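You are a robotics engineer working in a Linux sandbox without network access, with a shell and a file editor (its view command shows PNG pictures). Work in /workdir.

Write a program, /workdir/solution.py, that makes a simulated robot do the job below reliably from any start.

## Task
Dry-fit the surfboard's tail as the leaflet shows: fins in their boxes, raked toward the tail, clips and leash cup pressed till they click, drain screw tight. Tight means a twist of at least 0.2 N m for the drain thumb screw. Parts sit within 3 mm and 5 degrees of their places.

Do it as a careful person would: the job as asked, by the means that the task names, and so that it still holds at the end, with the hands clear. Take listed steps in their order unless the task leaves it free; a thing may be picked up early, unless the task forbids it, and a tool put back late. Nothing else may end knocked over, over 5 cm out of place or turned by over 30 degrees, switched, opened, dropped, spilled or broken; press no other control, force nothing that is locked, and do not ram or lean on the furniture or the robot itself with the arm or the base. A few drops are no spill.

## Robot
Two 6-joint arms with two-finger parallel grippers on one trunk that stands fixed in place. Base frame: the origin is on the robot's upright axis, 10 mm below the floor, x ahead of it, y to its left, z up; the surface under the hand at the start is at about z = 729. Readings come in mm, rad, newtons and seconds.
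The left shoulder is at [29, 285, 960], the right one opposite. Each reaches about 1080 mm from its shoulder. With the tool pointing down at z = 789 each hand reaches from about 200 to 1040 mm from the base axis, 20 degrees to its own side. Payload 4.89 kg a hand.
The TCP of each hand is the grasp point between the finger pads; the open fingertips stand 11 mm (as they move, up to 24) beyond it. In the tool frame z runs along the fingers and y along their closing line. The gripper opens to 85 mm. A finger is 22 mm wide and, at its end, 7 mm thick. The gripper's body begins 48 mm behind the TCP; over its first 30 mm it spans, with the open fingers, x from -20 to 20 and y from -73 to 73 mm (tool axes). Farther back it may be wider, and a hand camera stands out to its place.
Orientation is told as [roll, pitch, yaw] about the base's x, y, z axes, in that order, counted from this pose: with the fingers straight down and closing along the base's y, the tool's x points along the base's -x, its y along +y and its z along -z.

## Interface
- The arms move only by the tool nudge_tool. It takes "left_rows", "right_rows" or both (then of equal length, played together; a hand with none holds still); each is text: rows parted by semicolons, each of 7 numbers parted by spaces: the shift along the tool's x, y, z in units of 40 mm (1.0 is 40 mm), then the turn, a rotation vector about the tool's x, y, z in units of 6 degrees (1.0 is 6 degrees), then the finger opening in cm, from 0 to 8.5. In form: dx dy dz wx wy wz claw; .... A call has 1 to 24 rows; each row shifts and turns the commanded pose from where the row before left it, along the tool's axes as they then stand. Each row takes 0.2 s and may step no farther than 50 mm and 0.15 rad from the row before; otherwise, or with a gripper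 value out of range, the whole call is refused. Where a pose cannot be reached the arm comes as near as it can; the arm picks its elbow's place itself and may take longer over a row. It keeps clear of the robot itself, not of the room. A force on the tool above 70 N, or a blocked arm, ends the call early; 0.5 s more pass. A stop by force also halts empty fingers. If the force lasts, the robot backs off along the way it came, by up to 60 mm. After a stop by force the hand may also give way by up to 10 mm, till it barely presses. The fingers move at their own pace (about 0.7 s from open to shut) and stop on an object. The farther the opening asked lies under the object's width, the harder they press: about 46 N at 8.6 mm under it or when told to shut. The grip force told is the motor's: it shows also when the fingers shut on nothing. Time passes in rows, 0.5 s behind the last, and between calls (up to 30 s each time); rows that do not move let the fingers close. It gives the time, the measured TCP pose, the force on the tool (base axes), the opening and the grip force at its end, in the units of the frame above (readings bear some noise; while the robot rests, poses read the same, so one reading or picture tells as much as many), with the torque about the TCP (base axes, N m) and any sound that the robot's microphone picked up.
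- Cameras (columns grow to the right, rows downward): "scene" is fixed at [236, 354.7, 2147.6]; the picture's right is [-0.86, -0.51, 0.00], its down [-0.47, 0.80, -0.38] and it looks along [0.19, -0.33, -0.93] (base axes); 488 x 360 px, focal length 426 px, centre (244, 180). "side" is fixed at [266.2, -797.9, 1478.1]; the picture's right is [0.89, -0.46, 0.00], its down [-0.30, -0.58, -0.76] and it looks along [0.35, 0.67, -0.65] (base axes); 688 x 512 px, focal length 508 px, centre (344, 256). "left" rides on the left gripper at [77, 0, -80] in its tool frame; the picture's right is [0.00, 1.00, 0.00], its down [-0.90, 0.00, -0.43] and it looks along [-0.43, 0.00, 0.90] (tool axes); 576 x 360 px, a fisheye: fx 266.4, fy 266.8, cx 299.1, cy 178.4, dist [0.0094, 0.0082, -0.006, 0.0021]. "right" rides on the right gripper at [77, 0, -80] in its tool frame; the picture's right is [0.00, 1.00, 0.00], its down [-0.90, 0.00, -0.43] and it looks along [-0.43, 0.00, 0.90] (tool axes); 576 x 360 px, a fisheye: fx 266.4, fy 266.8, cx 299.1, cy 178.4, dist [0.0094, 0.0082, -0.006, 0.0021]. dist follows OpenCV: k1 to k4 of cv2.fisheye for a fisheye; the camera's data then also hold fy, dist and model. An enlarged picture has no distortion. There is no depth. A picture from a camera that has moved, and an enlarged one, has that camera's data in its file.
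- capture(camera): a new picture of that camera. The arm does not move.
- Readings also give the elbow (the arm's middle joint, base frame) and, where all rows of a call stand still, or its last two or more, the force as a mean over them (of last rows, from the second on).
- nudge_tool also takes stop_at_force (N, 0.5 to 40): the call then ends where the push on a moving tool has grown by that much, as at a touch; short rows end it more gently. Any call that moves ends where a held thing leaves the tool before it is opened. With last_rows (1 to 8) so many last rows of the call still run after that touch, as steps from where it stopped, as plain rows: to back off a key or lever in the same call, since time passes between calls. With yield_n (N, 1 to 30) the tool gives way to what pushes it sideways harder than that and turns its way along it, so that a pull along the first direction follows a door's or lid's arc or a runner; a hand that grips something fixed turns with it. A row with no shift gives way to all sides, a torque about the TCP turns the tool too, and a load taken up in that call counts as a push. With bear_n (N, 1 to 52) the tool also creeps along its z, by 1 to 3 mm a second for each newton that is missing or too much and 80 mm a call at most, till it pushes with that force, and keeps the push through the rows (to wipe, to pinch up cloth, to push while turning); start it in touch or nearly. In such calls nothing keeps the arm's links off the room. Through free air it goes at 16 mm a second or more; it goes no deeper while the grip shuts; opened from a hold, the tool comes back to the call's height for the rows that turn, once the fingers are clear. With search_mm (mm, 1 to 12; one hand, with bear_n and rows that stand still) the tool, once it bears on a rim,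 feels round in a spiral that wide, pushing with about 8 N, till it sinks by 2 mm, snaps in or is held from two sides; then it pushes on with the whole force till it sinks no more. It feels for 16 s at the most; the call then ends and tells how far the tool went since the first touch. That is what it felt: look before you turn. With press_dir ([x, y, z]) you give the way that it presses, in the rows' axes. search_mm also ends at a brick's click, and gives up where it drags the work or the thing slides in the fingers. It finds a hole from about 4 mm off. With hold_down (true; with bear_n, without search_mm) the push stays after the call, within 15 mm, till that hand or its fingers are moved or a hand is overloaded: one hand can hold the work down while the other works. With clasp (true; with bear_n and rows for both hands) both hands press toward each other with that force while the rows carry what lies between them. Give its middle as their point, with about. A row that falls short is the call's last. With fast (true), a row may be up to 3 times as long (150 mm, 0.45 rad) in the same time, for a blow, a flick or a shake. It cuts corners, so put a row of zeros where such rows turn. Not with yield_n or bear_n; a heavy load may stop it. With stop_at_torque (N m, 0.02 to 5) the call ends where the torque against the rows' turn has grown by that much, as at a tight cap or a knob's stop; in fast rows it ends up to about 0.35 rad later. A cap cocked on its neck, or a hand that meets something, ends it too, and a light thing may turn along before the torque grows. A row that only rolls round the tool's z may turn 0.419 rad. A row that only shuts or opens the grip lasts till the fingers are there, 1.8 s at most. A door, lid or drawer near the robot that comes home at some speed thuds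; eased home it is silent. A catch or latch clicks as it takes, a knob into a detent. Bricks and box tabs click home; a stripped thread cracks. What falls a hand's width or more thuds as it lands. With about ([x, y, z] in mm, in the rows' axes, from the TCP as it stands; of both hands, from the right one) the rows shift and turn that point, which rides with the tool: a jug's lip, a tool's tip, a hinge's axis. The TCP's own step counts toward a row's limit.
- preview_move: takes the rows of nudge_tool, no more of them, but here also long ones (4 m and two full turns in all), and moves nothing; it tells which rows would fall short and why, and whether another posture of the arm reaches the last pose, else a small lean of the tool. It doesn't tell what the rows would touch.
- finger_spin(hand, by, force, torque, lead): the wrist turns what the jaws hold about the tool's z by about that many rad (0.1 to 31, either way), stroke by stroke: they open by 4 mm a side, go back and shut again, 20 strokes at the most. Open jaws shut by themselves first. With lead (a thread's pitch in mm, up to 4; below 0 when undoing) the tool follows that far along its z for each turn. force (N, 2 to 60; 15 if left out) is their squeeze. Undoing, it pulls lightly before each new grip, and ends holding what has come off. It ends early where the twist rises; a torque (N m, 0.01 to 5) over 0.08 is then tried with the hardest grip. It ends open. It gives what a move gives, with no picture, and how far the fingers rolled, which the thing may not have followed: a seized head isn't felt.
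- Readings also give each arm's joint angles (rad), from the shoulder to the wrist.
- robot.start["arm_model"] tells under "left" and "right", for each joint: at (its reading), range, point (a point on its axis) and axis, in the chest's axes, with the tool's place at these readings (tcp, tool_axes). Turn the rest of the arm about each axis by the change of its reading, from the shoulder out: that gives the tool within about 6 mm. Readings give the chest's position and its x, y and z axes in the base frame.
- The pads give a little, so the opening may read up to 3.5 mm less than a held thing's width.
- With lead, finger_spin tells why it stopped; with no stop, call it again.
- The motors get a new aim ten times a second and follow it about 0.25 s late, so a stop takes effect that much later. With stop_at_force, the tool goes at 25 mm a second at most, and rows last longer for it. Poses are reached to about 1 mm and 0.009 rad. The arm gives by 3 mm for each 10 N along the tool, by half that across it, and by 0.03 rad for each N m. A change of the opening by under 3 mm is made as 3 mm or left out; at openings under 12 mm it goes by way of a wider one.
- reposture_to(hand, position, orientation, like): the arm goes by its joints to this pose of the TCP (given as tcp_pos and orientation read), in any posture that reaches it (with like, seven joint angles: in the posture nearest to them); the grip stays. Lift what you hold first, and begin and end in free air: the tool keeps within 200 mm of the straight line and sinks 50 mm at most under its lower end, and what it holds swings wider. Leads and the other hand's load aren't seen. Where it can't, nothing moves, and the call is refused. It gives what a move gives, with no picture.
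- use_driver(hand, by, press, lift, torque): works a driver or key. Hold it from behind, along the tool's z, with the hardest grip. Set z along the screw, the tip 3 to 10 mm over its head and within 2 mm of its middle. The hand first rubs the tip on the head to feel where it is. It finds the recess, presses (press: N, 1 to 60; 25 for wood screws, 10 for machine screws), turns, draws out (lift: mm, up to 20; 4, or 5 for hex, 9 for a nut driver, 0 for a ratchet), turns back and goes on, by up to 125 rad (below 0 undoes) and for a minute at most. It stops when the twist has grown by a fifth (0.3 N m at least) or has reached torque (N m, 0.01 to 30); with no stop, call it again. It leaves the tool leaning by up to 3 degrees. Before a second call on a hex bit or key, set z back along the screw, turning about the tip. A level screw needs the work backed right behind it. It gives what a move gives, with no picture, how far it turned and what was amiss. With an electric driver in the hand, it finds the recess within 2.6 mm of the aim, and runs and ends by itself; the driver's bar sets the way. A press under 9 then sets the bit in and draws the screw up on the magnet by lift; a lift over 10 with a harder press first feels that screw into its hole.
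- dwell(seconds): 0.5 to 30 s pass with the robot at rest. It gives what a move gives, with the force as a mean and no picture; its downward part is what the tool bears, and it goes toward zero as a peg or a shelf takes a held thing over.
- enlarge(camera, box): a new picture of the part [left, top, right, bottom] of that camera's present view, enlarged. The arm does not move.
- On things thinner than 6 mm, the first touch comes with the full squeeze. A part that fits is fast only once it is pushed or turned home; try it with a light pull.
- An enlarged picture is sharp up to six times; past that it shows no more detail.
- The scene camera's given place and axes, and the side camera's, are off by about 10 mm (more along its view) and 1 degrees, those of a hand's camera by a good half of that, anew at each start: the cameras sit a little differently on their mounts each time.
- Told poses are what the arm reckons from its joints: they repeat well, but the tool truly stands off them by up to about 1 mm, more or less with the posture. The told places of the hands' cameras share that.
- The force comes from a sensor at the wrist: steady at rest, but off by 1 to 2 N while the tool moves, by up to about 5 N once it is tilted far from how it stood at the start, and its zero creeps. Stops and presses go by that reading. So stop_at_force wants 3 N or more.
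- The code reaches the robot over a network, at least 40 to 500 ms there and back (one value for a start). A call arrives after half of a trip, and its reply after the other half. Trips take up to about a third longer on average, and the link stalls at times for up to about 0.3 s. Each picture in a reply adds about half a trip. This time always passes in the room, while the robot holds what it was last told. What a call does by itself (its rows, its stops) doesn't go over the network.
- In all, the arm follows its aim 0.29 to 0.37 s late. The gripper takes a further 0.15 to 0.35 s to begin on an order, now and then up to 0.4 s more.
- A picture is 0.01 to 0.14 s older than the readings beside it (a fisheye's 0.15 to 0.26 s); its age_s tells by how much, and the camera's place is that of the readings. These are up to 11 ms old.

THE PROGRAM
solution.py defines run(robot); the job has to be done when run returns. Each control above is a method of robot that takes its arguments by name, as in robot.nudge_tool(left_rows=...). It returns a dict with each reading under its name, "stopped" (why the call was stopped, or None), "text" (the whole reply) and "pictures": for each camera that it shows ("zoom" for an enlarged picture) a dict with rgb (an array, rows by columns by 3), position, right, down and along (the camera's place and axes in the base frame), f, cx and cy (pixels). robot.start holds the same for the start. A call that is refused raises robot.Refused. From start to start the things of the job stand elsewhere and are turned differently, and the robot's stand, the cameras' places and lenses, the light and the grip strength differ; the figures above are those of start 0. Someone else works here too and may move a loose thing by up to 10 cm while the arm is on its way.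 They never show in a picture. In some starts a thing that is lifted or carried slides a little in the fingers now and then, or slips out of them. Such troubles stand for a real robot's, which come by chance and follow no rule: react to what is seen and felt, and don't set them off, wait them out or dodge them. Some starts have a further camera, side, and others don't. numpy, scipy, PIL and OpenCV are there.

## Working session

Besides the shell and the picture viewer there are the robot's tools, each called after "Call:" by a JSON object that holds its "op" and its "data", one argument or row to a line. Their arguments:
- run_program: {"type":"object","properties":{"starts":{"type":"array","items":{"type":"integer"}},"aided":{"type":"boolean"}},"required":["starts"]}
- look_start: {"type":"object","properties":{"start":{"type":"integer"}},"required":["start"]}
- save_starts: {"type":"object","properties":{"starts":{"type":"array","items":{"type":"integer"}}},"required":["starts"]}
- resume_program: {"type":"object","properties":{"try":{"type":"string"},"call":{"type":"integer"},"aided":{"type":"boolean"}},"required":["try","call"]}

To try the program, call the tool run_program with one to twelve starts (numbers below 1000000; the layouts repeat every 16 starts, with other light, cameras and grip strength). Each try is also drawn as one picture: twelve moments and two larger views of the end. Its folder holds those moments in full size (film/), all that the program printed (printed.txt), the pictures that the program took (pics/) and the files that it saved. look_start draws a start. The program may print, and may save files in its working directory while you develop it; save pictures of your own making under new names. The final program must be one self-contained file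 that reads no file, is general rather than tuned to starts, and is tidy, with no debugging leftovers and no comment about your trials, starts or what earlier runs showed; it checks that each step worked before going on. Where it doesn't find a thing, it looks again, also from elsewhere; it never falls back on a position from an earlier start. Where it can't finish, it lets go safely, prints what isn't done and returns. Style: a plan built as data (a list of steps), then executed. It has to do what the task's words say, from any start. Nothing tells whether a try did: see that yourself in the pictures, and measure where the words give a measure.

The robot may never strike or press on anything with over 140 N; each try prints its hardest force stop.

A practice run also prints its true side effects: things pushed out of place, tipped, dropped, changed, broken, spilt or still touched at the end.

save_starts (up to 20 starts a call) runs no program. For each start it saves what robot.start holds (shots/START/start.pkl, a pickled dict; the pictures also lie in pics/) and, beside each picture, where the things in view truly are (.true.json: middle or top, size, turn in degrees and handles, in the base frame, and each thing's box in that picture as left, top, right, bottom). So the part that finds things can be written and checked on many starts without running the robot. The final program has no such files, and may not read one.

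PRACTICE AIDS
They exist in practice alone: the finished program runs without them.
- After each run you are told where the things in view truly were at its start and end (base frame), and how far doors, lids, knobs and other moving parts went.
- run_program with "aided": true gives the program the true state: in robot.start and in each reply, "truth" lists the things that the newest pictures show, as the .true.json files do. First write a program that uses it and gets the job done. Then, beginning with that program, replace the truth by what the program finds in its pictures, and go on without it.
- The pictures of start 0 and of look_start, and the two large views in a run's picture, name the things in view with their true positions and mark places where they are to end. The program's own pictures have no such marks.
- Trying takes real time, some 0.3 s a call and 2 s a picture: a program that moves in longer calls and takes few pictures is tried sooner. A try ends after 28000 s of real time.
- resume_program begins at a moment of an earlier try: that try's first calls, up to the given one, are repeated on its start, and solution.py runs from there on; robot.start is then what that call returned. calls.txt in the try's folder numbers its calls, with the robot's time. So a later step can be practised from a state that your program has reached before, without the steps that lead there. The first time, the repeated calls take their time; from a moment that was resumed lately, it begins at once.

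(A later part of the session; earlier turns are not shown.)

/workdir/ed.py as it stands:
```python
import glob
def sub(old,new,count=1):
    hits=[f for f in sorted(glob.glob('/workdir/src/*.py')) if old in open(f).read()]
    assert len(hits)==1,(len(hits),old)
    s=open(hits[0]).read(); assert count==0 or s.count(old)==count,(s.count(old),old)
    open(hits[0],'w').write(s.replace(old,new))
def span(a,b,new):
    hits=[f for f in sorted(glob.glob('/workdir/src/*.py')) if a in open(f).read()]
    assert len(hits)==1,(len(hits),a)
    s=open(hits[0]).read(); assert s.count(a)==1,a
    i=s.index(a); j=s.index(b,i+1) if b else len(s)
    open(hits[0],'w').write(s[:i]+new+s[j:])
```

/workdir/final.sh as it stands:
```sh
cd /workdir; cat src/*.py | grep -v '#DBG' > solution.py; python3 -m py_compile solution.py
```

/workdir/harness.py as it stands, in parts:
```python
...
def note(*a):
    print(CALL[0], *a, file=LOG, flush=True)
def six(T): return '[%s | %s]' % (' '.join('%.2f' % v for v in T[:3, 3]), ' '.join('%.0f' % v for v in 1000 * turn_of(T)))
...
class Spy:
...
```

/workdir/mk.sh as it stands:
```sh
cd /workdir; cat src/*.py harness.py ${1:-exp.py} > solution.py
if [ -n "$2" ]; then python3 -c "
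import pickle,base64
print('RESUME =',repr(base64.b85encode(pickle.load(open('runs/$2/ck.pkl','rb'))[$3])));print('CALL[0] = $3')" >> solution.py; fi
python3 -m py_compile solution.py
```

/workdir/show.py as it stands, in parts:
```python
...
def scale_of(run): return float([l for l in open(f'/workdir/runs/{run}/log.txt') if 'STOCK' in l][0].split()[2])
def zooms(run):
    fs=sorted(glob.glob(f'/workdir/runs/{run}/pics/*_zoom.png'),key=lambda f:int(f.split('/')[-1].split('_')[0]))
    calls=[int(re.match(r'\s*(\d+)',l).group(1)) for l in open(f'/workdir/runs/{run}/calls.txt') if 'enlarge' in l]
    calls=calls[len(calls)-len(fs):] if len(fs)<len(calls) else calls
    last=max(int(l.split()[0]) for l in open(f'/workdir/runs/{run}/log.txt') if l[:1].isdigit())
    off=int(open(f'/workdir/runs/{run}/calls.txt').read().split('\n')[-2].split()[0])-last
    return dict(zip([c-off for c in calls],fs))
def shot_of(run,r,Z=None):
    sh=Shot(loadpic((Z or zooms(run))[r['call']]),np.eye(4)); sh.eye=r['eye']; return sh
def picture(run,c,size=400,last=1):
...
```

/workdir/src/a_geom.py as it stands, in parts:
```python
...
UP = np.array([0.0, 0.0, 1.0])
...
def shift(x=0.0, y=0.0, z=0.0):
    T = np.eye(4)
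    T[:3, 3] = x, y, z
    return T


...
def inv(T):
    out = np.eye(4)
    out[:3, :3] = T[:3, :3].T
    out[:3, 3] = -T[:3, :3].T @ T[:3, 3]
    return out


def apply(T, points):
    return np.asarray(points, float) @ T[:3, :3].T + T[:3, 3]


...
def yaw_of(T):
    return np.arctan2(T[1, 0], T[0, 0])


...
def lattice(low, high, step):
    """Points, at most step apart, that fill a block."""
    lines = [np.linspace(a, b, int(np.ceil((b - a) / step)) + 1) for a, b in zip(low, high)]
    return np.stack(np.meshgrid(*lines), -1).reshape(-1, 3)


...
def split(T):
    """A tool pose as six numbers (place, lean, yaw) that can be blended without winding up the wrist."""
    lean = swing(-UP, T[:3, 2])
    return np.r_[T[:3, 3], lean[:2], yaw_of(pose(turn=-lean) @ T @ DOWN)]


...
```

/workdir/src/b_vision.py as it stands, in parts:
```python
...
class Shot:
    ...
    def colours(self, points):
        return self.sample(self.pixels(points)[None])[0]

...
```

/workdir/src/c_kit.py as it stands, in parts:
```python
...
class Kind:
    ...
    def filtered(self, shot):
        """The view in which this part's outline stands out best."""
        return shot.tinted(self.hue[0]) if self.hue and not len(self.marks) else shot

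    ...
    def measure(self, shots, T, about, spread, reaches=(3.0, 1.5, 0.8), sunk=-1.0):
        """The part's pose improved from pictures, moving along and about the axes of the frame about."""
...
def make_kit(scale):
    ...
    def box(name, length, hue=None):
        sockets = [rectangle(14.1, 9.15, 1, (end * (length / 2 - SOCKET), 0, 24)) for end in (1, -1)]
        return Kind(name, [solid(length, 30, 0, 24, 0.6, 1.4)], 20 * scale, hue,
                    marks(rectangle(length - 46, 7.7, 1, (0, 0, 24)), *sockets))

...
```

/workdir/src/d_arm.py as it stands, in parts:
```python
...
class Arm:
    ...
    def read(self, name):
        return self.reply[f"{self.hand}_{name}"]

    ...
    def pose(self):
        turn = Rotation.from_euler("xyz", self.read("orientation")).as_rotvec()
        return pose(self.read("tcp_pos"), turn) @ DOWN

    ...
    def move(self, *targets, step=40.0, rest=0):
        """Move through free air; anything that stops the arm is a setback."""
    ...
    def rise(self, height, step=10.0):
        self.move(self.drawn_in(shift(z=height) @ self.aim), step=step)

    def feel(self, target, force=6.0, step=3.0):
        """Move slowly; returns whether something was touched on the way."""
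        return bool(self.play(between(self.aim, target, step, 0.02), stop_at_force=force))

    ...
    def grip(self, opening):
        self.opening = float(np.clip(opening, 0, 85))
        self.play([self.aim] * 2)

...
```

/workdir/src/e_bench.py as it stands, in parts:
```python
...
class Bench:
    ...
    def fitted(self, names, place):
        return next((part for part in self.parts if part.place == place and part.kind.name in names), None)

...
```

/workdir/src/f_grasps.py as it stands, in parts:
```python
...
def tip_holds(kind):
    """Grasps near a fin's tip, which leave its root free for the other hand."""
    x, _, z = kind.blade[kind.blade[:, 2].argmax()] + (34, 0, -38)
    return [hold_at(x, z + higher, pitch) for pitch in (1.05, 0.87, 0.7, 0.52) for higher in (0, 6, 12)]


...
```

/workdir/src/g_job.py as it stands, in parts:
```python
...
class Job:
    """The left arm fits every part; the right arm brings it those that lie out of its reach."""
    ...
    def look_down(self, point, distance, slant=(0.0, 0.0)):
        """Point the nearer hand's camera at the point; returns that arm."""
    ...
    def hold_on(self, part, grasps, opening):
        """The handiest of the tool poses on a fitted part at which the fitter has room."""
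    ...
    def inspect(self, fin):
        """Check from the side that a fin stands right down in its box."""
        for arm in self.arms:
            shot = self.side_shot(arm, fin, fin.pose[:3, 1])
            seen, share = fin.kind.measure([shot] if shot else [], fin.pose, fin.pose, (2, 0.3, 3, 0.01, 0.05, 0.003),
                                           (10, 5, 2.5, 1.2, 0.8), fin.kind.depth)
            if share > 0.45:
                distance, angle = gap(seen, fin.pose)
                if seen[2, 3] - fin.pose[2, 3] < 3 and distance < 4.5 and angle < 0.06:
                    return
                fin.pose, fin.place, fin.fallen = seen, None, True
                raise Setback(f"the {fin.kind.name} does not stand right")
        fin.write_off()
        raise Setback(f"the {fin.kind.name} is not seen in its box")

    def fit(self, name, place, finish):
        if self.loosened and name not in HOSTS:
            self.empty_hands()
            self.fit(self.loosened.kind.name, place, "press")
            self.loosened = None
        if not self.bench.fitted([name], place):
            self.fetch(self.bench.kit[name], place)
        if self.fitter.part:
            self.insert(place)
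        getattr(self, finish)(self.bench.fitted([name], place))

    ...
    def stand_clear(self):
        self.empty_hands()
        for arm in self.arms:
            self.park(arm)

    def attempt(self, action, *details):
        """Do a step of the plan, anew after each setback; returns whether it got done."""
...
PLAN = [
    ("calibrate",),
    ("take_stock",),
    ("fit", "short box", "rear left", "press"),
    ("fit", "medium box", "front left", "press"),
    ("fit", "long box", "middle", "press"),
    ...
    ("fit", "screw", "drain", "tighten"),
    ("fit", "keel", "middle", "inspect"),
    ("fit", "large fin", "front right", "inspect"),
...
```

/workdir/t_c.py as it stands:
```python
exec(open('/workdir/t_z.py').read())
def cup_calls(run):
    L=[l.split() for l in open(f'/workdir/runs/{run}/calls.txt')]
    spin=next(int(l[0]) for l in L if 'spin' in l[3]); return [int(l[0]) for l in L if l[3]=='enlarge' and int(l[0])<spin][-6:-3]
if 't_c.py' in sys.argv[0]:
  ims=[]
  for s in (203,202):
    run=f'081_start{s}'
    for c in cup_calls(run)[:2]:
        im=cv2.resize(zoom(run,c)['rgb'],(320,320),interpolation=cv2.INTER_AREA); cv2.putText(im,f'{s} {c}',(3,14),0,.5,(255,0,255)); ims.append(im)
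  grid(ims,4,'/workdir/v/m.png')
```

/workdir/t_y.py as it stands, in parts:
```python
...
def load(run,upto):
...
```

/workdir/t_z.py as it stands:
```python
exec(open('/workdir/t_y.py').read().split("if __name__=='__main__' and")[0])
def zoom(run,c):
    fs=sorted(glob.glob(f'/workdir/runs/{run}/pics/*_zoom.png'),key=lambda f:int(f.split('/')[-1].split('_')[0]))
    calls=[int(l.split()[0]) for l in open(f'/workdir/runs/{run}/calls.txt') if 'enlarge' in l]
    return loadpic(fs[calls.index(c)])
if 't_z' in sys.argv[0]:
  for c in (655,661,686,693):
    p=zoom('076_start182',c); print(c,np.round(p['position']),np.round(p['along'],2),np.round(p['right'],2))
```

View /workdir/v/m.png

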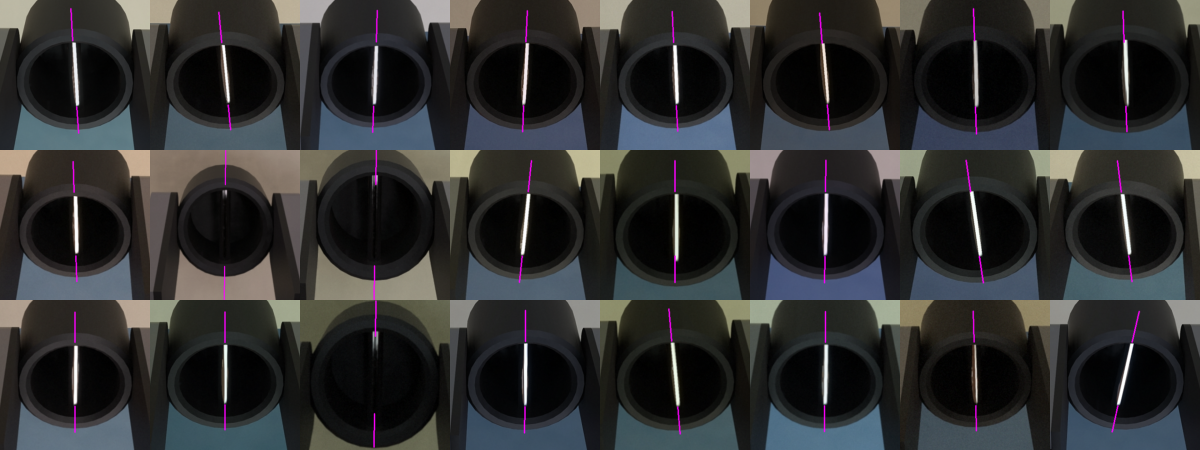

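```bash
cd /workdir && cat > e1.py <<'EOF'
exec(open('/workdir/ed.py').read())
sub('''        """Check from the side that a fin stands right down in its box."""''','''        """Check from the side that a fin stands right down in its box; returns the picture."""''')
sub('''distance < 4.5 and angle < 0.06:
                    return
''','''distance < 4.5 and angle < 0.06:
                    return shot
''')
sub('''    def fit(self, name, place, finish):
''','''    def straighten(self, fin):
        """Inspect a fin that is tall enough to rest against the side of its slot, and set it upright by its tip."""
        arm, kind = self.fitter, fin.kind
        for _ in range(3):
            seen, _ = kind.measure([kind.filtered(self.inspect(fin))], fin.pose, fin.pose,
                                   (2, 0.3, 1, 0.05, 0.01, 0.003), (10, 5, 2.5, 1.2, 0.8), kind.depth)
            note('LEAN', six(inv(fin.pose) @ seen))  #DBG
            if abs(seen[2, 1]) < 0.025:
                return
            arm.feel(self.hold_on(fin, tip_holds(kind), 40))
            for opening in (0, 12, 40):
                arm.grip(opening)
            arm.rise(60)
        self.inspect(fin)

    def fit(self, name, place, finish):
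''')
sub('''("fit", "keel", "middle", "inspect")''','''("fit", "keel", "middle", "straighten")''')
EOF
python3 e1.py; cat > t_c3.py <<'EOF'
exec(open('/workdir/t_c.py').read())
rows=[]
for f in sorted(glob.glob('/workdir/runs/0[2-6]*/rec.pkl'))[::-1]:
    run=f.split('/')[-2]
    try: R=[r for r in pickle.load(open(f,'rb')) if r.get('kind')=='cup']; kind=make_kit(scale_of(run))['cup']; Z=zooms(run)
    except Exception: continue
    for who in ('look_at','look_in_hand'):
        rs=[r for r in R if who in r['who']]
        if not rs: continue
        r=max((r for r in rs if r['call']==rs[-1]['call']),key=lambda r:r['q'])
        if r['q']<.55: continue
        try: sh=shot_of(run,r,Z)
        except Exception: continue
        turns=np.arange(-np.pi/2,np.pi/2,.008); row=[]
        strip=lattice((-7,-3,0),(7,3,0),.25)+(kind.high[2]-3.5)*UP
        s=np.array([np.var(np.diff(sh.colours(apply(r['part']@pose(turn=t*UP),strip)).reshape(25,-1).mean(1))) for t in turns]); b=turns[s.argmax()]
        rows.append((round(s.max()/s[abs(turns-b)>.25].max(),1),round(np.degrees(b),1),run,who))
print(len(rows)); [print(*r) for r in sorted(rows)[:6]]; [print(*r) for r in sorted(rows,key=lambda r:-abs(r[1]))[:4]]
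EOF
timeout 300 python3 t_c3.py
cat > d4.py <<'EOF'

def run(robot):
    J = Job(Spy(robot))
    try:
        for i in (0, 1, 8):
            J.attempt(*PLAN[i])
        cup = J.bench.fitted(["cup"], "leash"); arm = J.look_down(cup.middle, 200)
        t = [x for x in robot.capture(camera=arm.hand)["truth"] if "cup" in str(x)]
        print('board %.1f' % np.degrees(yaw_of(J.bench.board)), str(t)[:170])
        for i in (4, 10):
            J.attempt(*PLAN[i])
        fin, arm = J.bench.fitted(["keel"], "middle"), J.fitter
        T = J.hold_on(fin, tip_holds(fin.kind), 40); arm.feel(T)
        arm.feel(T @ shift(y=23.5), force=3, step=0.5); arm.move(T, step=3); arm.rise(60)
        J.attempt(*PLAN[10])
        J.stand_clear()
    except Exception: traceback.print_exc(-3)
    print(*[l.strip() for l in open('log.txt') if 'LEAN' in l], sep='\n')
EOF
sh mk.sh d4.py
```

```text
96
2.2 -0.6 048_start36 look_in_hand
5.3 -0.2 043_start16 look_in_hand
14.2 -2.0 027_start9 look_at
14.4 -2.5 030_start9 look_at
15.7 -0.2 040_start2 look_at
16.1 1.7 048_start43 look_at
44.4 -8.4 040_start14 look_in_hand
28.1 5.8 030_start10 look_in_hand
26.2 5.3 048_start42 look_at
25.8 5.3 043_start26 look_at
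```

Call:
{"op": "run_program", "data": {
  "starts": [202,203,191,204],
  "aided": true
}}

```text
start 202: the program ran to its end; ended at 483 s after 190 calls; force stops 0; side effects: none; picture: runs/082_start202/film.png
truly, at the start (base frame, mm): long fin box middle [721.0, -88.0, 727.0], turned -95.0 degrees; keel fin middle [756.0, -442.0, 814.0], turned 68.0 degrees; short fin box middle [583.0, -153.0, 727.0], turned -100.0 degrees; small side fin middle [554.0, -363.0, 784.0], turned 68.0 degrees; short fin box middle [826.0, -186.0, 727.0], turned -96.0 degrees; small side fin middle [605.0, -383.0, 784.0], turned 68.0 degrees; medium fin box middle [770.0, -163.0, 727.0], turned -95.0 degrees; large side fin middle [655.0, -404.0, 794.0], turned 68.0 degrees; medium fin box middle [647.0, -160.0, 727.0], turned -106.0 degrees; large side fin middle [705.0, -424.0, 794.0], turned 68.0 degrees; drain collar middle [483.0, -5.0, 727.0], turned -93.0 degrees; lock clip middle [456.0, -384.0, 737.0], turned -103.0 degrees; lock clip middle [467.0, -333.0, 737.0], turned -103.0 degrees; lock clip middle [479.0, -282.0, 737.0], turned -103.0 degrees; lock clip middle [490.0, -231.0, 737.0], turned -103.0 degrees; lock clip middle [502.0, -180.0, 737.0], turned -103.0 degrees
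truly, at the end (base frame, mm): long fin box middle [712.0, 169.0, 790.0], turned -99.0 degrees; keel fin middle [708.0, 141.0, 874.0], turned 81.0 degrees; short fin box middle [583.0, -153.0, 727.0], turned -100.0 degrees; small side fin middle [554.0, -363.0, 784.0], turned 68.0 degrees; short fin box middle [826.0, -186.0, 727.0], turned -96.0 degrees; small side fin middle [605.0, -383.0, 784.0], turned 68.0 degrees; medium fin box middle [770.0, -163.0, 727.0], turned -95.0 degrees; large side fin middle [655.0, -404.0, 794.0], turned 68.0 degrees; medium fin box middle [647.0, -160.0, 727.0], turned -106.0 degrees; large side fin middle [705.0, -424.0, 794.0], turned 68.0 degrees; drain collar middle [483.0, -5.0, 727.0], turned -93.0 degrees; lock clip middle [456.0, -384.0, 737.0], turned -103.0 degrees; lock clip middle [467.0, -333.0, 737.0], turned -103.0 degrees; lock clip middle [479.0, -282.0, 737.0], turned -103.0 degrees; lock clip middle [490.0, -231.0, 737.0], turned -103.0 degrees; lock clip middle [502.0, -180.0, 737.0], turned -103.0 degrees
board 81.2 []
160 LEAN [1.50 -0.01 0.80 | -52 -0 -1]
169 LEAN [1.30 -0.01 0.92 | -8 3 -1]
179 LEAN [0.88 0.01 0.48 | 33 6 -0]
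188 LEAN [1.24 0.04 0.81 | -11 3 -1]

start 203: the program ran to its end; ended at 442 s after 178 calls; force stops 0; side effects: none; picture: runs/082_start203/film.png
truly, at the start (base frame, mm): long fin box middle [719.0, 121.0, 737.0], turned -71.0 degrees; keel fin middle [852.0, -140.0, 817.0], turned 103.0 degrees; short fin box middle [590.0, 88.0, 737.0], turned -85.0 degrees; small side fin middle [656.0, -186.0, 789.0], turned 103.0 degrees; short fin box middle [841.0, 86.0, 737.0], turned -76.0 degrees; small side fin middle [705.0, -175.0, 789.0], turned 103.0 degrees; medium fin box middle [786.0, 90.0, 737.0], turned -81.0 degrees; large side fin middle [755.0, -164.0, 799.0], turned 103.0 degrees; medium fin box middle [654.0, 79.0, 737.0], turned -82.0 degrees; large side fin middle [804.0, -153.0, 799.0], turned 103.0 degrees; drain collar middle [560.0, 195.0, 737.0], turned -60.0 degrees; lock clip middle [527.0, -211.0, 746.0], turned -92.0 degrees; lock clip middle [528.0, -163.0, 746.0], turned -92.0 degrees; lock clip middle [529.0, -114.0, 746.0], turned -92.0 degrees; lock clip middle [531.0, -66.0, 746.0], turned -92.0 degrees; lock clip middle [532.0, -18.0, 746.0], turned -92.0 degrees
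truly, at the end (base frame, mm): long fin box middle [600.0, 409.0, 795.0], turned -76.0 degrees; keel fin middle [606.0, 384.0, 872.0], turned 104.0 degrees; short fin box middle [590.0, 88.0, 737.0], turned -85.0 degrees; small side fin middle [656.0, -186.0, 789.0], turned 103.0 degrees; short fin box middle [841.0, 86.0, 737.0], turned -76.0 degrees; small side fin middle [705.0, -175.0, 789.0], turned 103.0 degrees; medium fin box middle [786.0, 90.0, 737.0], turned -81.0 degrees; large side fin middle [755.0, -164.0, 799.0], turned 103.0 degrees; medium fin box middle [654.0, 79.0, 737.0], turned -82.0 degrees; large side fin middle [804.0, -153.0, 799.0], turned 103.0 degrees; drain collar middle [560.0, 195.0, 737.0], turned -60.0 degrees; lock clip middle [527.0, -211.0, 746.0], turned -92.0 degrees; lock clip middle [528.0, -163.0, 746.0], turned -92.0 degrees; lock clip middle [529.0, -114.0, 746.0], turned -92.0 degrees; lock clip middle [531.0, -66.0, 746.0], turned -92.0 degrees; lock clip middle [532.0, -18.0, 746.0], turned -92.0 degrees
board 103.6 []
157 LEAN [0.59 0.03 0.81 | -8 4 -1]
166 LEAN [0.56 0.05 0.98 | 30 7 -1]
175 LEAN [0.90 0.08 0.67 | -9 3 -1]

start 191: the program ran to its end; ended at 439 s after 158 calls; force stops 0; side effects: none; picture: runs/082_start191/film.png
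truly, at the start (base frame, mm): long fin box middle [827.0, -16.0, 736.0], turned -91.0 degrees; keel fin middle [849.0, -339.0, 814.0], turned 96.0 degrees; short fin box middle [657.0, -19.0, 736.0], turned -112.0 degrees; small side fin middle [655.0, -361.0, 787.0], turned 96.0 degrees; short fin box middle [934.0, -16.0, 736.0], turned -97.0 degrees; small side fin middle [704.0, -356.0, 787.0], turned 96.0 degrees; medium fin box middle [871.0, -97.0, 736.0], turned -99.0 degrees; large side fin middle [752.0, -352.0, 796.0], turned 96.0 degrees; medium fin box middle [756.0, -64.0, 736.0], turned -96.0 degrees; large side fin middle [801.0, -346.0, 796.0], turned 96.0 degrees; drain collar middle [632.0, 191.0, 736.0], turned -127.0 degrees; lock clip middle [527.0, -350.0, 745.0], turned -100.0 degrees; lock clip middle [535.0, -304.0, 745.0], turned -100.0 degrees; lock clip middle [543.0, -258.0, 745.0], turned -100.0 degrees; lock clip middle [551.0, -212.0, 745.0], turned -100.0 degrees; lock clip middle [560.0, -165.0, 745.0], turned -100.0 degrees
truly, at the end (base frame, mm): long fin box middle [819.0, 263.0, 792.0], turned -98.0 degrees; keel fin middle [816.0, 237.0, 867.0], turned 82.0 degrees; short fin box middle [657.0, -19.0, 736.0], turned -112.0 degrees; small side fin middle [655.0, -361.0, 787.0], turned 96.0 degrees; short fin box middle [934.0, -16.0, 736.0], turned -97.0 degrees; small side fin middle [704.0, -356.0, 787.0], turned 96.0 degrees; medium fin box middle [871.0, -97.0, 736.0], turned -99.0 degrees; large side fin middle [752.0, -352.0, 796.0], turned 96.0 degrees; medium fin box middle [756.0, -64.0, 736.0], turned -96.0 degrees; large side fin middle [801.0, -346.0, 796.0], turned 96.0 degrees; drain collar middle [632.0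, 191.0, 736.0], turned -127.0 degrees; lock clip middle [527.0, -350.0, 745.0], turned -100.0 degrees; lock clip middle [535.0, -304.0, 745.0], turned -100.0 degrees; lock clip middle [543.0, -258.0, 745.0], turned -100.0 degrees; lock clip middle [551.0, -212.0, 745.0], turned -100.0 degrees; lock clip middle [560.0, -165.0, 745.0], turned -100.0 degrees
board 82.3 []
146 LEAN [0.02 -0.03 -0.00 | -8 4 1]
155 LEAN [-0.08 0.02 -0.11 | -6 3 0]

start 204: the program ran to its end; ended at 483 s after 171 calls; force stops 0; side effects: none; picture: runs/082_start204/film.png
truly, at the start (base frame, mm): long fin box middle [743.0, 114.0, 722.0], turned -82.0 degrees; keel fin middle [926.0, -148.0, 805.0], turned 93.0 degrees; short fin box middle [594.0, 131.0, 722.0], turned -70.0 degrees; small side fin middle [720.0, -160.0, 776.0], turned 93.0 degrees; short fin box middle [874.0, 117.0, 722.0], turned -78.0 degrees; small side fin middle [772.0, -158.0, 776.0], turned 93.0 degrees; medium fin box middle [796.0, 167.0, 722.0], turned -68.0 degrees; large side fin middle [823.0, -156.0, 786.0], turned 93.0 degrees; medium fin box middle [680.0, 84.0, 722.0], turned -82.0 degrees; large side fin middle [875.0, -153.0, 786.0], turned 93.0 degrees; drain collar middle [424.0, 284.0, 722.0], turned -62.0 degrees; lock clip middle [551.0, -207.0, 732.0], turned -86.0 degrees; lock clip middle [547.0, -158.0, 732.0], turned -86.0 degrees; lock clip middle [544.0, -108.0, 732.0], turned -86.0 degrees; lock clip middle [541.0, -58.0, 732.0], turned -86.0 degrees; lock clip middle [537.0, -9.0, 732.0], turned -86.0 degrees
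truly, at the end (base frame, mm): long fin box middle [632.0, 422.0, 782.0], turned -77.0 degrees; keel fin middle [638.0, 395.0, 862.0], turned 103.0 degrees; short fin box middle [594.0, 131.0, 722.0], turned -70.0 degrees; small side fin middle [720.0, -160.0, 776.0], turned 93.0 degrees; short fin box middle [874.0, 117.0, 722.0], turned -78.0 degrees; small side fin middle [772.0, -158.0, 776.0], turned 93.0 degrees; medium fin box middle [796.0, 167.0, 722.0], turned -68.0 degrees; large side fin middle [823.0, -156.0, 786.0], turned 93.0 degrees; medium fin box middle [680.0, 84.0, 722.0], turned -82.0 degrees; large side fin middle [875.0, -153.0, 786.0], turned 93.0 degrees; drain collar middle [424.0, 284.0, 722.0], turned -62.0 degrees; lock clip middle [551.0, -207.0, 732.0], turned -86.0 degrees; lock clip middle [547.0, -158.0, 732.0], turned -86.0 degrees; lock clip middle [544.0, -108.0, 732.0], turned -86.0 degrees; lock clip middle [541.0, -58.0, 732.0], turned -86.0 degrees; lock clip middle [537.0, -9.0, 732.0], turned -86.0 degrees
board 102.8 []
setback: the fingers met something on their way to the long box
160 LEAN [0.58 0.01 1.38 | -6 2 -2]
169 LEAN [0.44 0.07 1.69 | -5 1 -2]
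```

```bash
cd /workdir && sh final.sh
```

```text
(no output)
```

```bash
cd /workdir && cp -r src bak/src_1750 && sh final.sh && cp solution.py bak/final_1750.py && awk 'length>120' solution.py | wc -l; grep -n "DBG\|note(" solution.py | head; wc -l solution.py; python -c "import ast;ast.parse(open('solution.py').read());print('ok')"
```

```text
0
2164 solution.py
ok
```

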